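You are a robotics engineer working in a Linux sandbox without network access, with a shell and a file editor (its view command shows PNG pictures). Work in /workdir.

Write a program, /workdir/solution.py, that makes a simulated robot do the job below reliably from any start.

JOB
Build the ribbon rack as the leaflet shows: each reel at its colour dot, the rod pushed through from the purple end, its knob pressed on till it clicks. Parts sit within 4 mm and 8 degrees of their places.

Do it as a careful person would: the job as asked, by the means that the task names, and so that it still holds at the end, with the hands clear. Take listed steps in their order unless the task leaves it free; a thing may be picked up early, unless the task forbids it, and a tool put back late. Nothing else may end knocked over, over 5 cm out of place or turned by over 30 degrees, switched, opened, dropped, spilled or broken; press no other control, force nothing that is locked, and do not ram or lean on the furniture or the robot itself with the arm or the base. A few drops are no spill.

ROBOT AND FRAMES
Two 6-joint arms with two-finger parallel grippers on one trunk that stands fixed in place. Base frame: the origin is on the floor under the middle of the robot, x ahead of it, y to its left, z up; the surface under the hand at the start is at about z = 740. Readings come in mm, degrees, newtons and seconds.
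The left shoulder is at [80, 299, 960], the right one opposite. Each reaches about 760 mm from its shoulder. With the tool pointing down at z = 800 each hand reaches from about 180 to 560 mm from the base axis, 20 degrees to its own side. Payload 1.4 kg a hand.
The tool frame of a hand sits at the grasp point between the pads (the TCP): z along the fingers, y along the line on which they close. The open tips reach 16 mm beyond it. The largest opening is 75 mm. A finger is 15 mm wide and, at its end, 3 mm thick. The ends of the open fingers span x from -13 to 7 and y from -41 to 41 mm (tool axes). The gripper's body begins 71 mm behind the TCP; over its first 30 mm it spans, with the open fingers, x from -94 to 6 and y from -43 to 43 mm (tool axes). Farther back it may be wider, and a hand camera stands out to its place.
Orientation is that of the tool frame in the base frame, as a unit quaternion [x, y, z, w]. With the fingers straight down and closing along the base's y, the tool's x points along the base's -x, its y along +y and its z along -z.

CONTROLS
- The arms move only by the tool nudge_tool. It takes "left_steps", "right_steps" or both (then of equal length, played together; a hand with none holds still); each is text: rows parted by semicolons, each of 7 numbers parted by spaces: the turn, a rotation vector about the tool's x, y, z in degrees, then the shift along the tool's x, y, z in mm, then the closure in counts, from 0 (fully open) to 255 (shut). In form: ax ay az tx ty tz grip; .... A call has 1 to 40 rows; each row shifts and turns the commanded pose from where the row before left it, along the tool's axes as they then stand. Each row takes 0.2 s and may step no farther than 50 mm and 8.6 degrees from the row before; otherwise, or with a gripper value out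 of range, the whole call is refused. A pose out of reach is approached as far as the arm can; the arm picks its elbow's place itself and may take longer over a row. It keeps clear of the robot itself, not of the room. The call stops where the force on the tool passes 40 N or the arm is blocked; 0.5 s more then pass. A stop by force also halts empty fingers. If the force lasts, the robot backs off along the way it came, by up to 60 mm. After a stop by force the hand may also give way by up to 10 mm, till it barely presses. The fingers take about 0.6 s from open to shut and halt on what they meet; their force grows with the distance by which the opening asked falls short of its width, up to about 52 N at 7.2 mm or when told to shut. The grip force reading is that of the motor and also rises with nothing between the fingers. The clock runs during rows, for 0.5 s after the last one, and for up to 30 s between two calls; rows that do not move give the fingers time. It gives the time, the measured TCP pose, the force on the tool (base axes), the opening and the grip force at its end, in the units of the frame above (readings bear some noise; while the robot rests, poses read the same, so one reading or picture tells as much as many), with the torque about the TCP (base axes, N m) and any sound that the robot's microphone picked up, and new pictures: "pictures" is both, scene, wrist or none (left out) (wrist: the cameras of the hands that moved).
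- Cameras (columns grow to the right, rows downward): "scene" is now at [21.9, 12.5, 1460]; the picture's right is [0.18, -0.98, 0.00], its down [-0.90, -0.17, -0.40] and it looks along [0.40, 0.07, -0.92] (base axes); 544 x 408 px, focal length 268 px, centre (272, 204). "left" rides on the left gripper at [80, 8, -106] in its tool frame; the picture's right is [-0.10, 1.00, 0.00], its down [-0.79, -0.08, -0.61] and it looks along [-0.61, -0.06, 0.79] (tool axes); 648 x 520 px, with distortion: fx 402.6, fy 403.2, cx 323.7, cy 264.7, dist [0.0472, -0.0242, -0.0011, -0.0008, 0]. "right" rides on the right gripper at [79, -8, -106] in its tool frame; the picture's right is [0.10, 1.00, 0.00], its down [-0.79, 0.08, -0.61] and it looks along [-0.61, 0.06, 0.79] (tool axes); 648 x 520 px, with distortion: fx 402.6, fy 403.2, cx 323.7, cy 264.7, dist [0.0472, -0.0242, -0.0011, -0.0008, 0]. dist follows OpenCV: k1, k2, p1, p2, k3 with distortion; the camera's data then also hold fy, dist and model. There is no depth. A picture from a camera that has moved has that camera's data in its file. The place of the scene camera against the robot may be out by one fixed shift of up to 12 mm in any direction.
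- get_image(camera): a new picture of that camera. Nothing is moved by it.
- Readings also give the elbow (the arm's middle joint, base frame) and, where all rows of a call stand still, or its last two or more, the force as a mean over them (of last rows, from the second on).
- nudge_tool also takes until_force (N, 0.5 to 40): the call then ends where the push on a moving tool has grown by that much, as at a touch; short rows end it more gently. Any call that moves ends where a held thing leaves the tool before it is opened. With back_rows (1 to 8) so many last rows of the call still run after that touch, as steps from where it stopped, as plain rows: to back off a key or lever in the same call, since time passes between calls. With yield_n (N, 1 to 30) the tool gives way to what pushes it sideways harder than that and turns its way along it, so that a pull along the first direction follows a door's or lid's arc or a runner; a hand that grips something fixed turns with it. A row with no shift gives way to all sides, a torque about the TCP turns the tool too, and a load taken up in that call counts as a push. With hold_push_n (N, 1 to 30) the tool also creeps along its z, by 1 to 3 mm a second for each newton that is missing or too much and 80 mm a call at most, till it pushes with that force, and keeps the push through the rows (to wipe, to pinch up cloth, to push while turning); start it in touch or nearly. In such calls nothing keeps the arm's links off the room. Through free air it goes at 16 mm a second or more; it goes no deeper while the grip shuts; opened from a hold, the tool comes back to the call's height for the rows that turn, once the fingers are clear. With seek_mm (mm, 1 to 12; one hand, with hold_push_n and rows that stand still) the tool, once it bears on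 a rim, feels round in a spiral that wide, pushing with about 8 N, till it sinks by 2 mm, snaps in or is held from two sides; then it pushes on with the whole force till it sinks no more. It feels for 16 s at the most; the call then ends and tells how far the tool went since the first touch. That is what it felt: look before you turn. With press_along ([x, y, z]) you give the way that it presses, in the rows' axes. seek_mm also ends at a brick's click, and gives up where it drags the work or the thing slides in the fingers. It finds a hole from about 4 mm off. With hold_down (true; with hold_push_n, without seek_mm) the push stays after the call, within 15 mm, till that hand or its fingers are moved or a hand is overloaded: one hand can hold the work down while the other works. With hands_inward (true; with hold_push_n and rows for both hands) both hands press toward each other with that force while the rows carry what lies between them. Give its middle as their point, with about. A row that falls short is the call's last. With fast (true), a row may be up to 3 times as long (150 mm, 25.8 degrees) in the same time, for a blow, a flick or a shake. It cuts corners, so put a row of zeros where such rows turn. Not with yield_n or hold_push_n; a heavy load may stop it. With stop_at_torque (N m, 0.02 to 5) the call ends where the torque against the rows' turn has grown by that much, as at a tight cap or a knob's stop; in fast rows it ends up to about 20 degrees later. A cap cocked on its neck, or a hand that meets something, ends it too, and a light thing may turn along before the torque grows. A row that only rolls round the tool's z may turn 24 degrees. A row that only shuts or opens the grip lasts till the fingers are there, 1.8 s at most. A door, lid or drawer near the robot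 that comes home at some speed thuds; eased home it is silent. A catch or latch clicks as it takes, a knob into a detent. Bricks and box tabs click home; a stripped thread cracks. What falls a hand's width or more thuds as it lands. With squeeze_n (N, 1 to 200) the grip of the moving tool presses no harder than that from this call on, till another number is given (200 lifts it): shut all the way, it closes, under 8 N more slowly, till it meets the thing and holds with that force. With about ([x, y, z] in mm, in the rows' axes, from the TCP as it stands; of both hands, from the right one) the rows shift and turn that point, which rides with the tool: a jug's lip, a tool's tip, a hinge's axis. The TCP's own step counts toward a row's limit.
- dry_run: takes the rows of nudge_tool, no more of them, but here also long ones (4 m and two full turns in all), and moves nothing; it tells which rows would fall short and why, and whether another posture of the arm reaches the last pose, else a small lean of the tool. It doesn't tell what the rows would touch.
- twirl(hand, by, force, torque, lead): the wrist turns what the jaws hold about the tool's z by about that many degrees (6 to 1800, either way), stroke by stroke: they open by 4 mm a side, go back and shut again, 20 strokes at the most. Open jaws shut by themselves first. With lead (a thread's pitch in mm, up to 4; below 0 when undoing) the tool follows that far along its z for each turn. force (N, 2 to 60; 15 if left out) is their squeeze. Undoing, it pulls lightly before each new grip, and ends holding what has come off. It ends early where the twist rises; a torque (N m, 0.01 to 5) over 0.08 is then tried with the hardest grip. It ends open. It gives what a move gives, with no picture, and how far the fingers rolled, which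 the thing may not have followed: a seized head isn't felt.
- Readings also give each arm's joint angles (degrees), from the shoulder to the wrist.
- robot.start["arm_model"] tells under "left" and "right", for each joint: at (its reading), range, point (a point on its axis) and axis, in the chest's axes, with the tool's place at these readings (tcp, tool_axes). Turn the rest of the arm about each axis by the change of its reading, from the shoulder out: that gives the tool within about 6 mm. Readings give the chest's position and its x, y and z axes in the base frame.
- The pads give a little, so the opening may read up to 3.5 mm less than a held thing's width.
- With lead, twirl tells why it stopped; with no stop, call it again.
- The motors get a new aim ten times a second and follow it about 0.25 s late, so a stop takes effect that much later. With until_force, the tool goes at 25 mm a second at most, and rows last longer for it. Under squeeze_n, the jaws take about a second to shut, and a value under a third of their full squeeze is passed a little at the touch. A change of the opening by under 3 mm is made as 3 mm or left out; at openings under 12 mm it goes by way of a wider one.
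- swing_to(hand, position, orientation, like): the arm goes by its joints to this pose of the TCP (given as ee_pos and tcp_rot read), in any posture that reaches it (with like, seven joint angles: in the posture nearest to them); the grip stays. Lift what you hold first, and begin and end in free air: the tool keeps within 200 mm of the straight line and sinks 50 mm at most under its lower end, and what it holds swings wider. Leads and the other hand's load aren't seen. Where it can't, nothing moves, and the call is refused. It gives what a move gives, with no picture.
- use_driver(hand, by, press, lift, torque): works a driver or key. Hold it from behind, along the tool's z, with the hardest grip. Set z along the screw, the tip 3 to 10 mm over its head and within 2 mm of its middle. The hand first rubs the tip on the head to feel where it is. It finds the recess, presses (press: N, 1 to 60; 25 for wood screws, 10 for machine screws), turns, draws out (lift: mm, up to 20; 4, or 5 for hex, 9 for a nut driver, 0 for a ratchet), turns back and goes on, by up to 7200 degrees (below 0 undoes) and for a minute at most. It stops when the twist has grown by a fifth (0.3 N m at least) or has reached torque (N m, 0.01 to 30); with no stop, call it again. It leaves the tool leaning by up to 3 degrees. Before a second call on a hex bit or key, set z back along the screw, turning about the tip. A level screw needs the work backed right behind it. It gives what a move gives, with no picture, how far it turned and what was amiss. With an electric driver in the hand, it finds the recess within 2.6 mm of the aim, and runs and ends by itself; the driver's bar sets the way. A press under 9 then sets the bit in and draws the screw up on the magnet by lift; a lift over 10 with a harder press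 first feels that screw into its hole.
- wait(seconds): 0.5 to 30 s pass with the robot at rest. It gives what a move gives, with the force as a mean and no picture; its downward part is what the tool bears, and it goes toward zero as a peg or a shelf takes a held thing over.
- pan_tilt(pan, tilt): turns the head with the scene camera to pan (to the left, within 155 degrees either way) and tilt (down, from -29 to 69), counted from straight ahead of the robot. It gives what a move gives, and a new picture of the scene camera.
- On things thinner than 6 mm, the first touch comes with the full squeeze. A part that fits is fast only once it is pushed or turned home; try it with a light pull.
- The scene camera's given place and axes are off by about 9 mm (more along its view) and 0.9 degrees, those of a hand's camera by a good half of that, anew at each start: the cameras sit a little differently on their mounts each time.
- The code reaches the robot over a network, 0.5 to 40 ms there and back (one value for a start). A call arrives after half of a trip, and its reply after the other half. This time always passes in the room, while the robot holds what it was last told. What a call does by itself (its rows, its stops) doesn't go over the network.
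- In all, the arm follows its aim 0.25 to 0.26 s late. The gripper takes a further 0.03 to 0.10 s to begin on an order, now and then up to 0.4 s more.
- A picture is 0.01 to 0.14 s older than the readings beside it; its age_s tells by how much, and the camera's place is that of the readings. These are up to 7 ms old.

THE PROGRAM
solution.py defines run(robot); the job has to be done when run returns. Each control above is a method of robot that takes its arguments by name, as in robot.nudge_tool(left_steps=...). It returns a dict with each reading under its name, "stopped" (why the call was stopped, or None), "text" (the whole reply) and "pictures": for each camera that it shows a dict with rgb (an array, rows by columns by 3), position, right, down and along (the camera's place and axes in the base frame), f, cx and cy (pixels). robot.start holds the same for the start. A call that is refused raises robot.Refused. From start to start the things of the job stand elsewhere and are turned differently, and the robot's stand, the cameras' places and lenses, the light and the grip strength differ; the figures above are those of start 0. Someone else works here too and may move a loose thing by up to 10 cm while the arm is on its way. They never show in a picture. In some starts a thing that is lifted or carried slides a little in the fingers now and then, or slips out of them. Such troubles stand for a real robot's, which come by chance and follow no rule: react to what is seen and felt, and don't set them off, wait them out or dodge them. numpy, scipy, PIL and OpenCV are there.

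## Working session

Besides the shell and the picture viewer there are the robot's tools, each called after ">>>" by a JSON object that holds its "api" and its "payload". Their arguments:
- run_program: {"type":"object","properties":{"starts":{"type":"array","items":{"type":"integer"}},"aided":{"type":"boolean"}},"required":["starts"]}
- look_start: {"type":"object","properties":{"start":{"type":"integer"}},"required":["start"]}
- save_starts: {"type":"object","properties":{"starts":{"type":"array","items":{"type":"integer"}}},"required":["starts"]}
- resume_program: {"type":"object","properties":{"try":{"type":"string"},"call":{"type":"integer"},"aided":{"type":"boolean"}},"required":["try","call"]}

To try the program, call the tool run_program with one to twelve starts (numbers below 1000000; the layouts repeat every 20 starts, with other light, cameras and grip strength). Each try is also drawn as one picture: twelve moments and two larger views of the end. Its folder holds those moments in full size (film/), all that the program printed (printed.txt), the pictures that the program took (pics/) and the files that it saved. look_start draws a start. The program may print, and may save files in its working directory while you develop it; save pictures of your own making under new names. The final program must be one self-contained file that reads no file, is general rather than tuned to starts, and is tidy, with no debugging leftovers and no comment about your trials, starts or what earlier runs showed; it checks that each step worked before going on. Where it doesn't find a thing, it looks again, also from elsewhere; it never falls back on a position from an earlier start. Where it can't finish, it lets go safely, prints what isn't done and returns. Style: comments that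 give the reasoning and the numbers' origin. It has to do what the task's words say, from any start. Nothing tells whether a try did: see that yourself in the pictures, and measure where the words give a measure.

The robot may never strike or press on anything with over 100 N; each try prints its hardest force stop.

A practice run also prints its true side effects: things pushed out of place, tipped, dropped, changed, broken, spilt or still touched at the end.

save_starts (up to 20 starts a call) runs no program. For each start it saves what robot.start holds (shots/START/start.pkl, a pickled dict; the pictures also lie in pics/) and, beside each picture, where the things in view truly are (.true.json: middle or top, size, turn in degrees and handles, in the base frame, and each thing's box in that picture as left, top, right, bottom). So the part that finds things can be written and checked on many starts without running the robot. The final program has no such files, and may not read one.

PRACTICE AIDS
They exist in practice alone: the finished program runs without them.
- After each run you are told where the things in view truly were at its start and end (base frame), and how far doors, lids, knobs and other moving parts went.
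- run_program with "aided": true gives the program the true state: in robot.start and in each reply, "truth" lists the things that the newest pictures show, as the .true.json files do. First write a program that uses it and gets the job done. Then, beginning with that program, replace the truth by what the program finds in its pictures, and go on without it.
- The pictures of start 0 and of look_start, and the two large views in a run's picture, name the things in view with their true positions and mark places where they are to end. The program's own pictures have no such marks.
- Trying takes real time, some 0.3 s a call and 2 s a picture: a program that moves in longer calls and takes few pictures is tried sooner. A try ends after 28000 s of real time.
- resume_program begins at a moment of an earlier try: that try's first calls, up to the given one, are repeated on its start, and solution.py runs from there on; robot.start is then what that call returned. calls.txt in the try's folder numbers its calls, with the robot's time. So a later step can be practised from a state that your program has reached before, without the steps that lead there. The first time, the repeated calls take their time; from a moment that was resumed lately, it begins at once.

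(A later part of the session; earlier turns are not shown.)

>>> {"api": "run_program", "payload": {"starts": [120,121,124,123,126,131], "aided": true}}

```text
start 120: the program ran to its end; ended at 1564 s after 1158 calls; force stops 0; side effects: ribbon purple is still touched; picture: runs/026_start120/film.png
truly, at the start (base frame, mm): rack divider middle [228.0, -170.0, 777.0], turned -90.0 degrees; end plate middle [228.0, -220.0, 777.0], turned -90.0 degrees; rack divider middle [228.0, -270.0, 777.0], turned -90.0 degrees; rack divider middle [328.0, -170.0, 777.0], turned -90.0 degrees; rack divider middle [328.0, -220.0, 777.0], turned -90.0 degrees; end plate middle [328.0, -270.0, 777.0], turned -90.0 degrees; ribbon reel middle [238.0, 265.0, 776.0], turned 179.0 degrees; ribbon reel middle [343.0, 265.0, 776.0], turned 178.0 degrees; ribbon reel middle [238.0, 315.0, 776.0], turned 179.0 degrees; ribbon reel middle [343.0, 315.0, 776.0], turned 178.0 degrees; ribbon reel middle [238.0, 215.0, 776.0], turned 178.0 degrees; rack rod middle [443.0, 7.0, 766.0], turned 0.0 degrees; end knob middle [443.0, 193.0, 759.0], turned -93.0 degrees; rack base middle [309.0, 35.0, 761.0], turned -90.0 degrees; ribbon project board middle [323.0, 20.0, 753.0], turned -90.0 degrees; leaflet middle [614.0, 42.0, 873.0], turned -92.0 degrees
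truly, at the end (base frame, mm): rack divider middle [432.0, -174.0, 751.0], turned -86.0 degrees; end plate middle [230.0, -220.0, 777.0], turned -90.0 degrees; rack divider middle [317.0, 36.0, 780.0], turned -94.0 degrees; rack divider middle [330.0, -171.0, 777.0], turned -90.0 degrees; rack divider middle [330.0, -221.0, 777.0], turned -90.0 degrees; end plate middle [330.0, -271.0, 777.0], turned -90.0 degrees; ribbon reel middle [241.0, 265.0, 776.0], turned 180.0 degrees; ribbon reel middle [346.0, 264.0, 776.0], turned 180.0 degrees; ribbon reel middle [241.0, 315.0, 776.0], turned 180.0 degrees; ribbon reel middle [346.0, 314.0, 776.0], turned 180.0 degrees; ribbon reel middle [177.0, 161.0, 775.0], turned 0.0 degrees; rack rod middle [445.0, 6.0, 766.0], turned 0.0 degrees; end knob middle [445.0, 192.0, 759.0], turned -78.0 degrees; ribbon project board middle [325.0, 20.0, 753.0], turned -90.0 degrees; rack base middle [315.0, 51.0, 761.0], turned -95.0 degrees; leaflet middle [614.0, 42.0, 873.0], turned -92.0 degrees
[(4, 'the fingers did not get the divider', 422), (3, 'ok', 98), ('purple', 'the purple reel is nowhere to be seen', 589)]

start 121: the program ran to its end; ended at 2244 s after 1542 calls; force stops 0; side effects: none; picture: runs/026_start121/film.png
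truly, at the start (base frame, mm): rack divider middle [328.0, -120.0, 777.0], turned -90.0 degrees; end plate middle [328.0, -170.0, 777.0], turned -90.0 degrees; rack divider middle [328.0, -220.0, 777.0], turned -90.0 degrees; rack divider middle [428.0, -120.0, 777.0], turned -90.0 degrees; rack divider middle [428.0, -170.0, 777.0], turned -90.0 degrees; end plate middle [428.0, -220.0, 777.0], turned -90.0 degrees; ribbon reel middle [338.0, 315.0, 776.0], turned 179.0 degrees; ribbon reel middle [443.0, 315.0, 776.0], turned 178.0 degrees; ribbon reel middle [338.0, 365.0, 776.0], turned 179.0 degrees; ribbon reel middle [443.0, 365.0, 776.0], turned 178.0 degrees; ribbon reel middle [338.0, 265.0, 776.0], turned 178.0 degrees; rack rod middle [543.0, 57.0, 766.0], turned 0.0 degrees; end knob middle [543.0, 243.0, 759.0], turned -93.0 degrees; rack base middle [409.0, 85.0, 761.0], turned -90.0 degrees; ribbon project board middle [423.0, 70.0, 753.0], turned -90.0 degrees
truly, at the end (base frame, mm): rack divider middle [328.0, -120.0, 777.0], turned -90.0 degrees; end plate middle [328.0, -170.0, 777.0], turned -90.0 degrees; rack divider middle [328.0, -220.0, 777.0], turned -90.0 degrees; rack divider middle [428.0, -120.0, 777.0], turned -90.0 degrees; rack divider middle [428.0, -170.0, 777.0], turned -90.0 degrees; end plate middle [428.0, -220.0, 777.0], turned -90.0 degrees; ribbon reel middle [338.0, 315.0, 776.0], turned 180.0 degrees; ribbon reel middle [443.0, 315.0, 776.0], turned 180.0 degrees; ribbon reel middle [338.0, 365.0, 776.0], turned 180.0 degrees; ribbon reel middle [443.0, 365.0, 776.0], turned 180.0 degrees; ribbon reel middle [338.0, 265.0, 776.0], turned 180.0 degrees; rack rod middle [575.0, -88.0, 752.0], turned -147.0 degrees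; end knob middle [543.0, 243.0, 759.0], turned -91.0 degrees; rack base middle [409.0, 85.0, 761.0], turned -90.0 degrees; ribbon project board middle [423.0, 70.0, 753.0], turned -90.0 degrees; leaflet middle [742.0, 126.0, 873.0], turned -81.0 degrees
[('red', 'the red reel is nowhere to be seen', 714), (3, 'the knob lies where no hand gets at it', 380), (-98.5, 'the rod lies where no hand gets at it', 399)]

start 124: the program ran to its end; ended at 1391 s after 1043 calls; force stops 0; side effects: none; picture: runs/026_start124/film.png
truly, at the start (base frame, mm): rack divider middle [328.0, -170.0, 777.0], turned -90.0 degrees; end plate middle [328.0, -220.0, 777.0], turned -90.0 degrees; rack divider middle [328.0, -270.0, 777.0], turned -90.0 degrees; rack divider middle [428.0, -170.0, 777.0], turned -90.0 degrees; rack divider middle [428.0, -220.0, 777.0], turned -90.0 degrees; end plate middle [428.0, -270.0, 777.0], turned -90.0 degrees; ribbon reel middle [338.0, 265.0, 776.0], turned 179.0 degrees; ribbon reel middle [443.0, 265.0, 776.0], turned 178.0 degrees; ribbon reel middle [338.0, 315.0, 776.0], turned 179.0 degrees; ribbon reel middle [443.0, 315.0, 776.0], turned 178.0 degrees; ribbon reel middle [338.0, 215.0, 776.0], turned 178.0 degrees; rack rod middle [543.0, 7.0, 766.0], turned 0.0 degrees; end knob middle [543.0, 193.0, 759.0], turned -93.0 degrees; rack base middle [409.0, 35.0, 761.0], turned -90.0 degrees; ribbon project board middle [423.0, 20.0, 753.0], turned -90.0 degrees; leaflet middle [741.0, 105.0, 873.0], turned -88.0 degrees
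truly, at the end (base frame, mm): rack divider middle [412.0, 24.0, 780.0], turned -91.0 degrees; end plate middle [411.0, -10.0, 780.0], turned -91.0 degrees; rack divider middle [342.0, -107.0, 751.0], turned -59.0 degrees; rack divider middle [428.0, -170.0, 777.0], turned -90.0 degrees; rack divider middle [428.0, -220.0, 777.0], turned -90.0 degrees; end plate middle [428.0, -270.0, 777.0], turned -90.0 degrees; ribbon reel middle [413.0, 129.0, 794.0], turned 179.0 degrees; ribbon reel middle [405.0, 66.0, 783.0], turned -84.0 degrees; rack rod middle [528.0, -201.0, 755.0], turned 10.0 degrees; end knob middle [306.0, 5.0, 759.0], turned 180.0 degrees; rack base middle [408.0, 71.0, 761.0], turned -91.0 degrees; ribbon project board middle [423.0, 20.0, 753.0], turned -90.0 degrees; leaflet middle [741.0, 105.0, 873.0], turned -88.0 degrees
[(3, 'ok', 87), ('purple', 'ok', 131), ('red', 'ok', 74), (3, 'ok', 83), (-98.5, 'ok', 103), (5, 'ok', 215), (4, 'ok', 301)]

start 123: the program ran to its end; ended at 1641 s after 1218 calls; force stops 0; side effects: none; picture: runs/026_start123/film.png
truly, at the start (base frame, mm): rack divider middle [378.0, -170.0, 777.0], turned -90.0 degrees; end plate middle [378.0, -220.0, 777.0], turned -90.0 degrees; rack divider middle [378.0, -270.0, 777.0], turned -90.0 degrees; rack divider middle [478.0, -170.0, 777.0], turned -90.0 degrees; rack divider middle [478.0, -220.0, 777.0], turned -90.0 degrees; end plate middle [478.0, -270.0, 777.0], turned -90.0 degrees; ribbon reel middle [388.0, 265.0, 776.0], turned 179.0 degrees; ribbon reel middle [493.0, 265.0, 776.0], turned 178.0 degrees; ribbon reel middle [388.0, 315.0, 776.0], turned 179.0 degrees; ribbon reel middle [493.0, 315.0, 776.0], turned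 178.0 degrees; ribbon reel middle [388.0, 215.0, 776.0], turned 178.0 degrees; rack rod middle [593.0, 7.0, 766.0], turned 0.0 degrees; end knob middle [593.0, 193.0, 759.0], turned -93.0 degrees; rack base middle [459.0, 35.0, 761.0], turned -90.0 degrees; ribbon project board middle [473.0, 20.0, 753.0], turned -90.0 degrees
truly, at the end (base frame, mm): rack divider middle [454.0, -89.0, 751.0], turned -176.0 degrees; end plate middle [378.0, -220.0, 777.0], turned -90.0 degrees; rack divider middle [431.0, -160.0, 751.0], turned -128.0 degrees; rack divider middle [478.0, -220.0, 777.0], turned -90.0 degrees; end plate middle [478.0, -270.0, 777.0], turned -90.0 degrees; ribbon reel middle [463.0, 99.0, 794.0], turned -180.0 degrees; ribbon reel middle [493.0, 265.0, 776.0], turned -180.0 degrees; ribbon reel middle [493.0, 315.0, 776.0], turned -180.0 degrees; rack rod middle [593.0, 7.0, 766.0], turned 0.0 degrees; end knob middle [360.0, 26.0, 759.0], turned 180.0 degrees; rack base middle [459.0, 36.0, 761.0], turned -90.0 degrees; ribbon project board middle [473.0, 20.0, 753.0], turned -90.0 degrees; leaflet middle [800.0, 95.0, 873.0], turned -78.0 degrees
[(4, 'the divider lies where no hand gets at it', 379), (3, 'ok', 88), ('purple', 'ok', 521), ('red', 'ok', 84), (3, 'ok', 97)]

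start 126: the program ran to its end; ended at 1828 s after 1379 calls; force stops 0; side effects: none; picture: runs/026_start126/film.png
truly, at the start (base frame, mm): rack divider middle [228.0, -120.0, 777.0], turned -90.0 degrees; end plate middle [228.0, -170.0, 777.0], turned -90.0 degrees; rack divider middle [228.0, -220.0, 777.0], turned -90.0 degrees; rack divider middle [328.0, -120.0, 777.0], turned -90.0 degrees; rack divider middle [328.0, -170.0, 777.0], turned -90.0 degrees; end plate middle [328.0, -220.0, 777.0], turned -90.0 degrees; ribbon reel middle [238.0, 315.0, 776.0], turned 179.0 degrees; ribbon reel middle [343.0, 315.0, 776.0], turned 178.0 degrees; ribbon reel middle [238.0, 365.0, 776.0], turned 179.0 degrees; ribbon reel middle [343.0, 365.0, 776.0], turned 178.0 degrees; ribbon reel middle [238.0, 265.0, 776.0], turned 178.0 degrees; rack rod middle [443.0, 57.0, 766.0], turned 0.0 degrees; end knob middle [443.0, 243.0, 759.0], turned -93.0 degrees; rack base middle [309.0, 85.0, 761.0], turned -90.0 degrees; ribbon project board middle [323.0, 70.0, 753.0], turned -90.0 degrees; leaflet middle [653.0, 84.0, 873.0], turned -79.0 degrees
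truly, at the end (base frame, mm): rack divider middle [427.0, -168.0, 751.0], turned 150.0 degrees; end plate middle [228.0, -170.0, 777.0], turned -90.0 degrees; rack divider middle [279.0, -178.0, 773.0], turned -93.0 degrees; rack divider middle [328.0, -120.0, 777.0], turned -90.0 degrees; rack divider middle [313.0, 69.0, 780.0], turned -90.0 degrees; end plate middle [328.0, -220.0, 777.0], turned -90.0 degrees; ribbon reel middle [313.0, 146.0, 794.0], turned 0.0 degrees; ribbon reel middle [343.0, 315.0, 776.0], turned 180.0 degrees; ribbon reel middle [238.0, 365.0, 776.0], turned 180.0 degrees; ribbon reel middle [343.0, 365.0, 776.0], turned 180.0 degrees; ribbon reel middle [313.0, 20.0, 794.0], turned 180.0 degrees; rack rod middle [404.0, -104.0, 756.0], turned 178.0 degrees; end knob middle [444.0, 309.0, 759.0], turned 0.0 degrees; rack base middle [309.0, 85.0, 761.0], turned -90.0 degrees; ribbon project board middle [323.0, 70.0, 753.0], turned -90.0 degrees; leaflet middle [653.0, 84.0, 873.0], turned -79.0 degrees
[(4, 'the fingers did not get the divider', 416), (3, 'ok', 85), ('purple', 'ok', 83), ('red', 'ok', 74), (3, 'ok', 87), (-98.5, 'the rod is nowhere to be seen', 585)]

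start 131: the program ran to its end; ended at 2428 s after 1469 calls; force stops 0; side effects: none; picture: runs/026_start131/film.png
truly, at the start (base frame, mm): rack divider middle [428.0, -170.0, 777.0], turned -90.0 degrees; end plate middle [428.0, -220.0, 777.0], turned -90.0 degrees; rack divider middle [428.0, -270.0, 777.0], turned -90.0 degrees; rack divider middle [528.0, -170.0, 777.0], turned -90.0 degrees; rack divider middle [528.0, -220.0, 777.0], turned -90.0 degrees; end plate middle [528.0, -270.0, 777.0], turned -90.0 degrees; ribbon reel middle [438.0, 265.0, 776.0], turned 179.0 degrees; ribbon reel middle [543.0, 265.0, 776.0], turned 178.0 degrees; ribbon reel middle [438.0, 315.0, 776.0], turned 179.0 degrees; ribbon reel middle [543.0, 315.0, 776.0], turned 178.0 degrees; ribbon reel middle [438.0, 215.0, 776.0], turned 178.0 degrees; rack rod middle [643.0, 7.0, 766.0], turned 0.0 degrees; end knob middle [643.0, 193.0, 759.0], turned -93.0 degrees; rack base middle [509.0, 35.0, 761.0], turned -90.0 degrees; ribbon project board middle [523.0, 20.0, 753.0], turned -90.0 degrees
truly, at the end (base frame, mm): rack divider middle [405.0, -115.0, 751.0], turned -112.0 degrees; end plate middle [482.0, -174.0, 775.0], turned -91.0 degrees; rack divider middle [428.0, -270.0, 777.0], turned -90.0 degrees; rack divider middle [528.0, -170.0, 777.0], turned -90.0 degrees; rack divider middle [528.0, -220.0, 777.0], turned -90.0 degrees; end plate middle [515.0, -45.0, 780.0], turned -90.0 degrees; ribbon reel middle [438.0, 265.0, 776.0], turned -180.0 degrees; ribbon reel middle [543.0, 265.0, 776.0], turned -180.0 degrees; ribbon reel middle [438.0, 315.0, 776.0], turned -180.0 degrees; ribbon reel middle [543.0, 315.0, 776.0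], turned -180.0 degrees; ribbon reel middle [438.0, 215.0, 776.0], turned -180.0 degrees; rack rod middle [678.0, -82.0, 752.0], turned -100.0 degrees; end knob middle [643.0, 193.0, 759.0], turned -177.0 degrees; rack base middle [510.0, 35.0, 761.0], turned -90.0 degrees; ribbon project board middle [523.0, 20.0, 753.0], turned -90.0 degrees; leaflet middle [853.0, 134.0, 873.0], turned -94.0 degrees
[(-98.5, 'the rod lies where no hand gets at it', 412), (5, 'ok', 85), (4, 'the divider lies where no hand gets at it', 546), (3, 'the divider lies where no hand gets at it', 377)]
```

```bash
cd /workdir; cat dev/lg.sh; for s in 120; do dev/lg.sh "026_start$s" "DROP|TEST|FAILED|turn |spots|tumbled|short|TROUBLE|found|took|T new" 200 | head -90; done
```

```text
#!/bin/bash
# lg.sh run-glob pattern cols [from to]: compact log
for d in /workdir/runs/$1*; do echo "== $(basename $d)"; grep -E "${2:-.}" $d/log.txt | grep -v "None stops so far: [0-9]*$" | awk -v a=${4:-0} -v b=${5:-99999} '{n=substr($1,2)+0; if(n>=a&&n<=b)print}' | cut -c1-${3:-220} | sed 's/  */ /g; s/\[ /[/g; s/ \]/]/g; s/np.float64//g'; done
== 026_start120
[49] TEST ((-40, -140), 35) 4
[62] found divider [-80.24 -203.86 -1.5 -0.61 0.29 -179.82]
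[69] took divider 5.7 [1.62 -0.13 0.85 0.04 -0.19 0.11]
[74] DROP divider [-46.39 -124.79 23.11 35.09 0.82 31.01]
[78] TROUBLE injected
[88] T new rack divider [280. -115. 751.] 118.0 90
[99] found divider [-35.71 -138.39 -14.67 87.08 26.84 26.17]
[115] spots [array([115., -221.]), array([117., -281.]), array([75., -143.]), array([-81., 9.]), array([91., -55.]), array([-81., -51.])]
[115] turn right 25.7 4.0 40 8 [117.82 -219.84 -2.37 -1.47 5.81 30.73] [-0.36 0.53 -0.77] [0.32 -0.7 -0.64]
[124] took divider 0.0 [-1.18 0.81 -0.11 -0.03 -0.31 -0.07]
[124] TROUBLE the fingers did not get the divider
[135] T new rack divider [266. -94. 751.] -49.0 90
[146] found divider [-49.91 -116.63 -14.75 86.42 28.64 28.48]
[162] spots [array([115., -221.]), array([115., -281.]), array([75., -143.]), array([-83., 17.]), array([89., -61.]), array([-83., -43.])]
[162] turn right 25.3 4.0 40 8 [118.2 -219.21 -2.73 -1.42 5.84 30.86] [0. 0.64 -0.77] [0.32 -0.7 -0.64]
[162] turn right -24.5 55 40 8 [118. -206.17 -15.17 90.19 0.72 0.66] [0. -0.01 -1.] [-0. -0. -1.]
[171] took divider 0.0 [2.58 0.66 0.07 -0.12 -0.09 0.42]
[171] TROUBLE the fingers did not get the divider
[182] T new rack divider [221. -59. 751.] -86.0 90
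[182] T new rack base [312. 52. 761.] -95.0 0
[194] >> dry_run None right hand would fall short: row 16 (row 16: the arm would meet the robot's body; short by 4.0 mm and 5.0 degrees; no clear posture reaches the last pose from here; it does wit
[195] >> dry_run None right hand would fall short: row 16 (row 16: the arm would meet the robot's body; short by 5.0 mm and 2.0 degrees; no clear posture reaches the last pose from here; it does wit
[196] >> dry_run None right hand would fall short: row 16 (row 16: the arm would meet the robot's body; short by 5.0 mm and 1.0 degrees; no clear posture reaches the last pose from here; it does wit
[202] tumbled divider 0.69 0.66 [45, 90] [221.49 -46. 751.55 91.11 1.41 -3.33]
[202] tumbled divider 0.68 0.61 [48, 81] [220.35 -46.6 753.87 93.37 5.29 -4.78]
[202] tumbled divider 0.68 0.66 [44, 89] [220.97 -46.28 752.45 90.09 1.95 -4.31]
[202] tumbled divider 0.66 0.44 [48, 45] [218.25 -47.18 758.36 94.63 9.07 -8.04]
[202] tumbled divider 0.66 0.26 [28, 19] [212.49 -54.12 772.92 117.42 37.03 1.93]
[202] tumbled divider 0.66 0.58 [38, 79] [218.12 -48.69 759.51 87.34 2.77 -7.96]
[202] found divider [-82.69 -101.79 -14.68 90.12 2.87 2.8]
[218] spots [array([111., -244.]), array([109., -304.]), array([65., -152.]), array([-25., -152.]), array([-85., -8.]), array([-81., 54.])]
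[218] turn right 29.6 2.0 40 8 [132.89 -232.56 -4. 0.1 -0.01 35.32] [0. 0.64 -0.77] [0.38 -0.66 -0.64]
[218] turn right -24.5 55 40 8 [131.68 -219.6 -14.98 90.03 4.2 4.17] [-0. 0. -1.] [-0. 0. -1.]
[224] >> nudge_tool None right hand out of reach, approached as far as the arm can: row 4 (row 4: the arm would meet the robot's body; short by 9.0 mm and 0.0 degrees)
[224] TROUBLE the right arm does not reach there
[242] >> dry_run None right hand would fall short: row 15, 16 (row 15: the arm would meet the robot's body; short by 6.0 mm and 5.0 degrees; no clear posture reaches the last pose from here; it does
[243] >> dry_run None right hand would fall short: row 16 (row 16: the arm would meet the robot's body; short by 3.0 mm and 1.0 degrees; no clear posture reaches the last pose from here; it does wit
[244] >> dry_run None right hand would fall short: row 16 (row 16: the arm would meet the robot's body; short by 3.0 mm and 1.0 degrees; no clear posture reaches the last pose from here; it does wit
[250] tumbled divider 0.73 0.66 [49, 85] [221.35 -46.27 751.4 91.72 2.21 -3.43]
[250] tumbled divider 0.73 0.66 [52, 83] [221.24 -46.38 751.67 92.34 2.95 -3.62]
[250] tumbled divider 0.73 0.68 [49, 89] [221.2 -46.32 751.61 90.83 1.99 -3.79]
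[250] tumbled divider 0.72 0.62 [53, 80] [220.75 -46.67 752.65 93.24 5.19 -4.68]
[250] tumbled divider 0.72 0.64 [53, 83] [220.83 -46.62 752.47 93.34 4.38 -3.83]
[250] tumbled divider 0.72 0.64 [50, 81] [220.77 -46.62 752.47 92.24 4.58 -4.76]
[250] found divider [-81.98 -102.19 -14.73 89.98 2.78 3.08]
[266] spots [array([112., -248.]), array([66., -152.]), array([108., -308.]), array([-32., -154.]), array([-84., -8.]), array([114., -188.])]
[266] turn right 28.8 2.0 40 8 [134.24 -236.57 -3.54 0. -0.07 35.35] [0. 0.64 -0.77] [0.38 -0.66 -0.64]
[266] turn right -24.7 55 46 8 [133.05 -223.63 -14.54 89.95 4.15 4.25] [0.01 0.17 -0.98] [-0. 0.17 -0.98]
[272] >> nudge_tool None right hand out of reach, approached as far as the arm can: row 3 (row 3: the arm would meet the robot's body; short by 6.0 mm and 0.0 degrees)
[272] TROUBLE the right arm does not reach there
[289] >> dry_run None right hand would fall short: row 14, 15, 16 (row 14: the arm would meet the robot's body; short by 3.0 mm and 3.0 degrees; no clear posture reaches the last pose from here; it 
[295] tumbled divider 0.74 0.41 [48, 25] [213.96 -70.05 771.81 101.23 112.12 94.56]
[295] tumbled divider 0.74 0.43 [53, 25] [214.02 -70.23 771.88 101.18 112.39 95.48]
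[295] tumbled divider 0.74 0.39 [47, 22] [214.07 -69.57 771. 98.81 112.93 94.82]
[295] tumbled divider 0.74 0.28 [39, 12] [216.46 -67.8 768.28 90.35 122.25 94.79]
[295] tumbled divider 0.73 0.31 [29, 28] [222.45 -49.83 766.3 103.95 31.92 -27.22]
[295] tumbled divider 0.73 0.35 [36, 27] [223.55 -49.66 763.07 95.45 24.2 -34.81]
[295] found divider [-82.54 -102.43 -14.68 89.86 2.35 4.11]
[311] spots [array([113., -246.]), array([65., -152.]), array([109., -306.]), array([-31., -152.]), array([-83., 8.]), array([87., -72.])]
[311] turn right 29.6 2.0 40 8 [135.92 -234.75 -3.61 -0.02 0. 35.36] [0. 0.64 -0.77] [0.38 -0.66 -0.64]
[311] turn right -25.1 55 40 8 [134.7 -221.81 -14.62 89.91 4.21 4.21] [0.03 0.34 -0.94] [0. 0.34 -0.94]
[317] >> nudge_tool None right hand out of reach, approached as far as the arm can: row 4 (row 4: the arm would meet the robot's body; short by 9.0 mm and 0.0 degrees)
[317] TROUBLE the right arm does not reach there
[334] >> dry_run None right hand would fall short: row 14, 15, 16 (row 14: the arm would meet the robot's body; short by 4.0 mm and 3.0 degrees; no clear posture reaches the last pose from here; it 
[335] >> dry_run None right hand would fall short: row 16 (row 16: the arm would meet the robot's body; short by 5.0 mm and 2.0 degrees; no clear posture reaches the last pose from here; it does wit
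[336] >> dry_run None right hand would fall short: row 16 (row 16: the arm would meet the robot's body; short by 5.0 mm and 1.0 degrees; no clear posture reaches the last pose from here; it does wit
[342] tumbled divider 0.71 0.64 [45, 86] [221.47 -46.01 751.61 91.33 2.29 -4.22]
[342] tumbled divider 0.7 0.62 [50, 82] [220.64 -46.56 753.32 94.06 5.77 -5.07]
[342] tumbled divider 0.7 0.69 [48, 93] [221.26 -46.17 752.1 89.29 0.69 -3.98]
[342] tumbled divider 0.69 0.51 [50, 59] [220.02 -46.73 754.37 94.01 7.44 -6.35]
[342] tumbled divider 0.69 0.63 [50, 84] [220.97 -46.35 752.58 93.12 4.77 -4.57]
[342] tumbled divider 0.68 0.48 [60, 47] [218.87 -47.07 756.91 96.12 9.76 -6.85]
[342] found divider [-82.15 -102. -15.22 90.07 2.87 2.89]
[358] spots [array([113., -244.]), array([65., -152.]), array([109., -304.]), array([-31., -152.]), array([-83., -8.]), array([-81., 54.])]
[358] turn right 29.6 2.0 40 8 [135.71 -232.38 -4.16 0.02 -0.05 35.38] [0. 0.64 -0.77] [0.38 -0.66 -0.64]
[358] turn right -26.6 55 40 8 [134.5 -219.43 -15.15 89.96 4.19 4.25] [-0.01 -0.34 -0.94] [0. -0.34 -0.94]
[365] >> nudge_tool None right hand out of reach, approached as far as the arm can: row 1 (row 1: the arm would meet the robot's body; short by 10.0 mm and 0.0 degrees)
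[365] TROUBLE the right arm does not reach there
[383] >> dry_run None right hand would fall short: row 14, 15, 16 (row 14: the arm would meet the robot's body; short by 6.0 mm and 5.0 degrees; no clear posture reaches the last pose from here; it 
[384] >> dry_run None right hand would fall short: row 16 (row 16: the arm would meet the robot's body; short by 3.0 mm and 2.0 degrees; no clear posture reaches the last pose from here; it does wit
[385] >> dry_run None right hand would fall short: row 16 (row 16: the arm would meet the robot's body; short by 3.0 mm and 1.0 degrees; no clear posture reaches the last pose from here; it does wit
[391] tumbled divider 0.71 0.64 [45, 85] [221.33 -45.99 751.3 91.99 2.7 -3.74]
[391] tumbled divider 0.71 0.64 [48, 83] [221.24 -46.07 751.49 92.27 3.27 -3.95]
[391] tumbled divider 0.7 0.61 [51, 78] [220.6 -46.39 752.73 93.4 5.38 -4.72]
[391] tumbled divider 0.7 0.7 [49, 95] [221.25 -46.02 751.54 89.74 0.43 -3.23]
[391] tumbled divider 0.69 0.69 [48, 93] [221.25 -46.01 751.45 89.77 0.75 -3.56]
[391] tumbled divider 0.69 0.65 [46, 86] [220.76 -46.35 752.56 91.05 2.43 -3.74]
[391] found divider [-81.95 -102.11 -14.88 90.03 2.69 3.13]
[407] spots [array([114., -248.]), array([66., -152.]), array([110., -308.]), array([-34., -154.]), array([-82., -8.]), array([114., -188.])]
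```

```bash
cd /workdir; cat dev/src/5_find.py; cat dev/v.py
```

```text
# ---------------------------------------------------------------- finding things

def grown(mask, pixels):
    return cv2.dilate(mask, np.ones((2 * pixels + 1,) * 2, np.uint8))


def middle_of(mask):
    m = cv2.moments(mask)
    return np.array([m['m10'], m['m01']]) / max(m['m00'], 1)


def blobs(view, colours):
    """Patches of these colours. Each limit lies about midway between the colours that it parts;
    as (redness, yellowness) they are: mat (0, .15), pale wood (.25, .45), dark wood (.45, .3),
    red (1.6, -.1), yellow (.3, 2), green (-.95, .65), blue (-.45, -.75), purple (.7, -.9)."""
    rgb = cv2.GaussianBlur(view.rgb, (0, 0), .8)
    r, y = redness(rgb), yellowness(rgb)
    masks = {'red': (r > .7) & (abs(y) < .35), 'yellow': y > 1, 'green': (r < -.3) & (y > .15),
             'blue': (y < -.3) & (r < 0), 'purple': (y < -.35) & (r > .15),
             'wood': (woodiness(rgb) > .7) & (y > .12)}
    for colour in colours:
        mask = cv2.morphologyEx(masks[colour] * view.free, cv2.MORPH_OPEN, np.ones((3, 3), np.uint8))
        for contour in cv2.findContours(mask, cv2.RETR_EXTERNAL, cv2.CHAIN_APPROX_SIMPLE)[0]:
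            if cv2.contourArea(contour) > 15:
                yield colour, cv2.drawContours(np.zeros_like(mask), [contour], 0, 1, cv2.FILLED)


def overlap(view, blob, hulls, T):
    """How well these bodies cover the blob, from 0 to 1; what the view hides doesn't count."""
    mask = view.paint(hulls, T) & view.free
    return cv2.countNonZero(mask & blob) / cv2.countNonZero(mask | blob)


def lay_over(view, blob, kind, rest):
    """The part at rest in this way, set and turned to cover the blob best, and their overlap."""
    middle, hulls = middle_of(blob), kind.seen(rest)[1]
    centre = np.vstack(hulls).mean(0)
    z = apply(rest, centre)[2]
    spot = view.at_height(middle, z)[0]

    def laid(yaw):
        T = turn(yaw * Z) @ rest
        T = shift(spot - apply(T, centre)) @ T
        T = shift(spot - view.at_height(middle_of(view.paint(hulls, T)), z)[0]) @ T
        return overlap(view, blob, hulls, T), yaw, T

    yaws = range(0, 360, 20)
    if kind is ROD:       # so thin a thing overlaps only when it lies along the blob
        along = cv2.fitLine(cv2.findNonZero(blob), cv2.DIST_L2, 0, .01, .01)[:2, 0]
        way = view.at_height(middle + 9 * along, z)[0] - spot
        yaws = np.degrees(np.arctan2(-way[0], way[1])) + np.array([0, 180])
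    _, yaw, _ = max(map(laid, yaws))
    share, _, T = max(laid(yaw + more) for more in range(-12, 13, 3))
    return share, Part(kind, T)


def sightings(view, kinds, rack):
    """For each blob that lies on the mat and shows as a whole, the parts that it may be, best first.
    Wood can't be told from the rack, so there the rack is masked."""
    edge, bare = grown(1 - view.free, 2), view.without(rack)
    edge[[0, -1]] = edge[:, [0, -1]] = 1
    # The mat is greener than the leaflet, whose drawings look much like the parts.
    mat = (yellowness(view.rgb) - redness(view.rgb) > .1) & (redness(view.rgb) < .05) | (bare.free < view.free)
    for colour in {kind.colour.split()[-1] for kind in kinds}:
        seen = bare if colour == 'wood' else view
        for _, blob in blobs(seen, [colour]):
            inside = view.rgb[blob > 0]
            if len(inside) < 150 or (blob & edge).any() or mat[grown(blob, 9) > grown(blob, 4)].mean() < .35:
                continue
            shade = 'pale ' if np.median(yellowness(inside) - redness(inside)) > .04 else 'dark '
            laid = [lay_over(seen, blob, kind, rest) for kind in kinds for rest in kind.rests
                    if kind.colour in (colour, shade + colour)]
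            laid.sort(key=lambda each: -each[0])
            if laid and laid[0][0] > .45:
                yield [part for share, part in laid if share > max(.45, laid[0][0] - .12)]


def at_rest(view, T, z):
    """A quarter pixel of blur passes for 3 mm of distance, so the height that a part rests at is
    surer than what its size tells: within 7 mm, T is slid to z along the line of sight."""
    ray, rise = T[:3, 3] - view.pose[:3, 3], z - T[2, 3]
    return shift(ray * rise / ray[2]) @ T if abs(rise) < 7 else T


def fit_each(views, shape, T, spread):
    """A pose has to hold in all views, but for the shift that the arm's own error explains.
    Gives each view's fit, the count of all, and their share."""
    fits = [Fit([(view, shape)], T, spread, (6, 3, 2)) for view in views]
    count = sum(fit.count for fit in fits)
    return fits, count, count / max(30, sum(fit.shown for fit in fits))


def resting(views, kind, guesses):
    """Of guesses at one of the part's usual rests, each from one view, the best: pose, count and share."""
    best = None, 0, 0
    for view, rest in guesses:
        shape, spin = kind.seen(rest)[0], .01 if kind.round else 2
        T = Fit([(view, shape)], rest, (4, 4, 4, 1, spin, 6), (6, 3, 2)).pose
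        fits, count, share = fit_each(views, shape, T, (2, 2, 2, .5, spin / 4, 1))
        log('    guess', kind.name, round(share, 2), [fit.count for fit in fits], six(T))
        if share > best[2]:
            poses = [at_rest(other, fit.pose, rest[2, 3]) for other, fit in zip(views, fits)]
            best = between(poses[0], poses[-1], .5), count, share
    return best


def attitudes(kind):
    """Turns about 20 degrees apart, with the axes spread over the sphere by the golden angle."""
    n = np.arange(100 if kind is KNOB else 50)      # the others are the same on both faces
    return [turn(yaw * Z) @ turn(up * X) @ turn(spin * Y)
            for yaw, up in zip(137.5 * n, np.degrees(np.arcsin(.99 - n / 50)))
            for spin in range(0, 360, 360 if kind.round else 20)]


def tumbled(views, kind, near, guesses, others):
    """Like resting, for a part that has fallen and may lie or lean in any way. It is set where the
    lines of sight to its blobs meet, and then shifted and turned till it covers them best."""
    centre, size = np.vstack(kind.hulls).mean(0), np.ptp(np.vstack(kind.hulls), axis=0).max()
    patches, planes, through = [], [], []
    for view in views:
        view = view.without(others) if 'wood' in kind.colour else view
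        about = view.paint([near + box(*[(-size / 2, size / 2)] * 2, (-10, 10))])
        found = [blob for _, blob in blobs(view, kind.colour.split()[-1:])]
        blob = max(found, key=lambda blob: (blob & about).sum(), default=None)
        if blob is not None and (blob & about).sum() > 100:
            patches.append((view, blob))
            ray = view.rays(middle_of(blob))[0]
            planes.append(np.eye(3) - np.outer(ray, ray))
            through.append(planes[-1] @ view.pose[:3, 3])
    if len(patches) < 2:
        return None, 0, 0

    def cover(T):
        sunk = max(0, BOARD_Z - 2 - Part(kind, T).bottom())
        return np.mean([overlap(view, blob, kind.hulls, T) for view, blob in patches]) - .02 * sunk

    def climb(T):
        best, degrees = cover(T), 100 / size      # the turn that moves its ends by about 1 mm
        for step in 4, 4, 4, 2, 2, 2, 1, 1, .5:
            for x in step * np.r_[np.eye(6), -np.eye(6)] * np.repeat([1, degrees], 3):
                moved = T @ shift(centre) @ twist(x) @ shift(-centre)
                if (covered := cover(moved)) > best:
                    best, T = covered, moved
        return best, T

    spot = np.linalg.solve(sum(planes), sum(through))
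    starts = [] if kind is ROD else [shift(spot) @ R @ shift(-centre) for R in attitudes(kind)]
    starts = sorted(starts, key=cover)[-14:] + [T for _, T in guesses]
    climbed = sorted(map(climb, starts), key=lambda each: -each[0])[:6]
    best = None, 0, 0
    for covered, T in climbed:
        if covered > max(.55, climbed[0][0] - .08):
            spin = .01 if kind.round else 1
            T = Fit([(view, kind.shape) for view in views], T, (2, 2, 2, 3, 3 * spin, 3), (5, 3)).pose
            fits, count, share = fit_each(views, kind.shape, T, (1.5, 1.5, 1.5, 1, spin, 1))
            log('    tumbled', kind.name, round(covered, 2), round(share, 2), [fit.count for fit in fits], six(T))
            if count > best[1]:
                best = between(fits[0].pose, fits[-1].pose, .5), count, share
    return best


def make_out(views, kind, near, rack, others):
    """The part of this kind that these close views show near a point, or None. At a usual rest
    about 90 % of its outline fits; a part that has tumbled can pass for that to 75 %."""
    guesses = [(view, part.pose) for view in views for parts in sightings(view, [kind], rack)
               for part in parts if norm(part.middle() - near) < 30]
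    if kind is KNOB:      # its two ends differ too little for the blob to tell
        guesses += [(view, T @ turn(180 * Z)) for view, T in guesses]
    pose, count, share = resting(views, kind, guesses)
    if share < .85:
        fallen = tumbled(views, kind, near, guesses, rack + others)
        if fallen[1] > 1.1 * count or share < .6:
            pose, count, share = fallen
    return Part(kind, pose) if share > .45 else None


def bases_from_dots(view):
    """Rough poses of the base, one for each row of dots in the right order and at the right pitch."""
    dots = []
    for colour, blob in blobs(view, DOT_Y):
        uv = middle_of(blob)
        p, du, dv = view.at_height(uv + np.array([[0, 0], [1, 0], [0, 1]]), BOARD_Z + BASE_HEIGHT)
        if 50 < blob.sum() * abs(np.cross(du - p, dv - p)[2]) < 300:     # a dot covers 150 mm2
            dots.append((DOT_Y[colour], uv, p))
    rows = {}
    for y1, _, p1 in dots:
        for y2, _, p2 in dots:
            if y2 < y1 and abs(norm(p1 - p2) / (y1 - y2) - 1) < .25:
                way = (p1 - p2) / (y1 - y2)
                row = tuple(i for i, (y, _, p) in enumerate(dots) if norm(p2 + way * (y - y2) - p) < 6)
                rows[row] = frame(np.array([np.cross(unit(way), Z), unit(way), Z]).T, p2 - way * y2)
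    for row in sorted(rows, key=len, reverse=True)[:3]:
        T = rows[row] @ shift(-DOT_X * X)
        P, uv = [[DOT_X, dots[i][0], 0] for i in row], [dots[i][1] for i in row]
        x = least_squares(lambda x: np.r_[(view.project(T @ twist(x), P) - uv).ravel(),
                                          x / [15, 15, 15, 2, 2, 5]], np.zeros(6), loss='soft_l1').x
        yield T @ twist(x)


def bare_base(view):
    """The pose of the empty base, wherever it is in the view, or None."""
    for guess in bases_from_dots(view):
        fit = Fit([(view, base_shape)], guess, (20, 20, 20, 5, 5, 5), (20, 12, 6, 3, 2))
        if fit.share > .6 and fit.count > 150 and fit.pose[2, 2] > .96:
            return fit.pose
    return None

#!/usr/bin/env python3
"""v.py run cols scale n[:x0,y0,x1,y1] ...   montage of logged views with fitted outlines -> pics/a.png"""
import sys,pickle,cv2,numpy as np
sys.path.insert(0,'/workdir/dev')
from bundle import mont
V=pickle.load(open(f'/workdir/runs/{sys.argv[1]}/views.pkl','rb'))
if len(sys.argv)<3: print([v['n'] for v in V]); sys.exit()
cols,sc=int(sys.argv[2]),float(sys.argv[3]); ims=[]
for a in sys.argv[4:]:
    n,*c=a.split(':'); raw=n.endswith('r'); n=n.rstrip('r'); v=min(V[::-1],key=lambda v:abs(v['n']-int(n))) if n[0]!='i' else V[int(n[1:])]
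    im=cv2.imdecode(v['rgb'],1)[...,::-1]; fr=cv2.imdecode(v['free'],0)
    im=cv2.resize((255*(im/255.)**.8).astype(np.uint8),None,fx=sc,fy=sc,interpolation=cv2.INTER_CUBIC if sc>1 else cv2.INTER_AREA)
    if not raw:
        cv2.drawContours(im,[(c_*sc).astype(np.int32) for c_ in cv2.findContours(1-fr,cv2.RETR_LIST,cv2.CHAIN_APPROX_SIMPLE)[0]],-1,(255,200,0),1)
        for uv,good,*_ in v['marks'][-8:]:
            for p,g in zip(uv,good): cv2.circle(im,tuple(np.round(((p+.5)*sc-.5)*16).astype(int)),16,(0,255,0) if g else (255,0,255),-1,cv2.LINE_AA,4)
    if 'dist' in v['pic']: im=im[::-1,::-1]
    if c: x0,y0,x1,y1=[int(int(x)*sc) for x in c[0].split(',')]; im=im[y0:y1,x0:x1]
    im=np.ascontiguousarray(im); cv2.putText(im,str(v['n']),(3,18),0,.6,(0,255,255),2); ims.append(im)
mont(ims,cols,'/workdir/pics/a.png')
```

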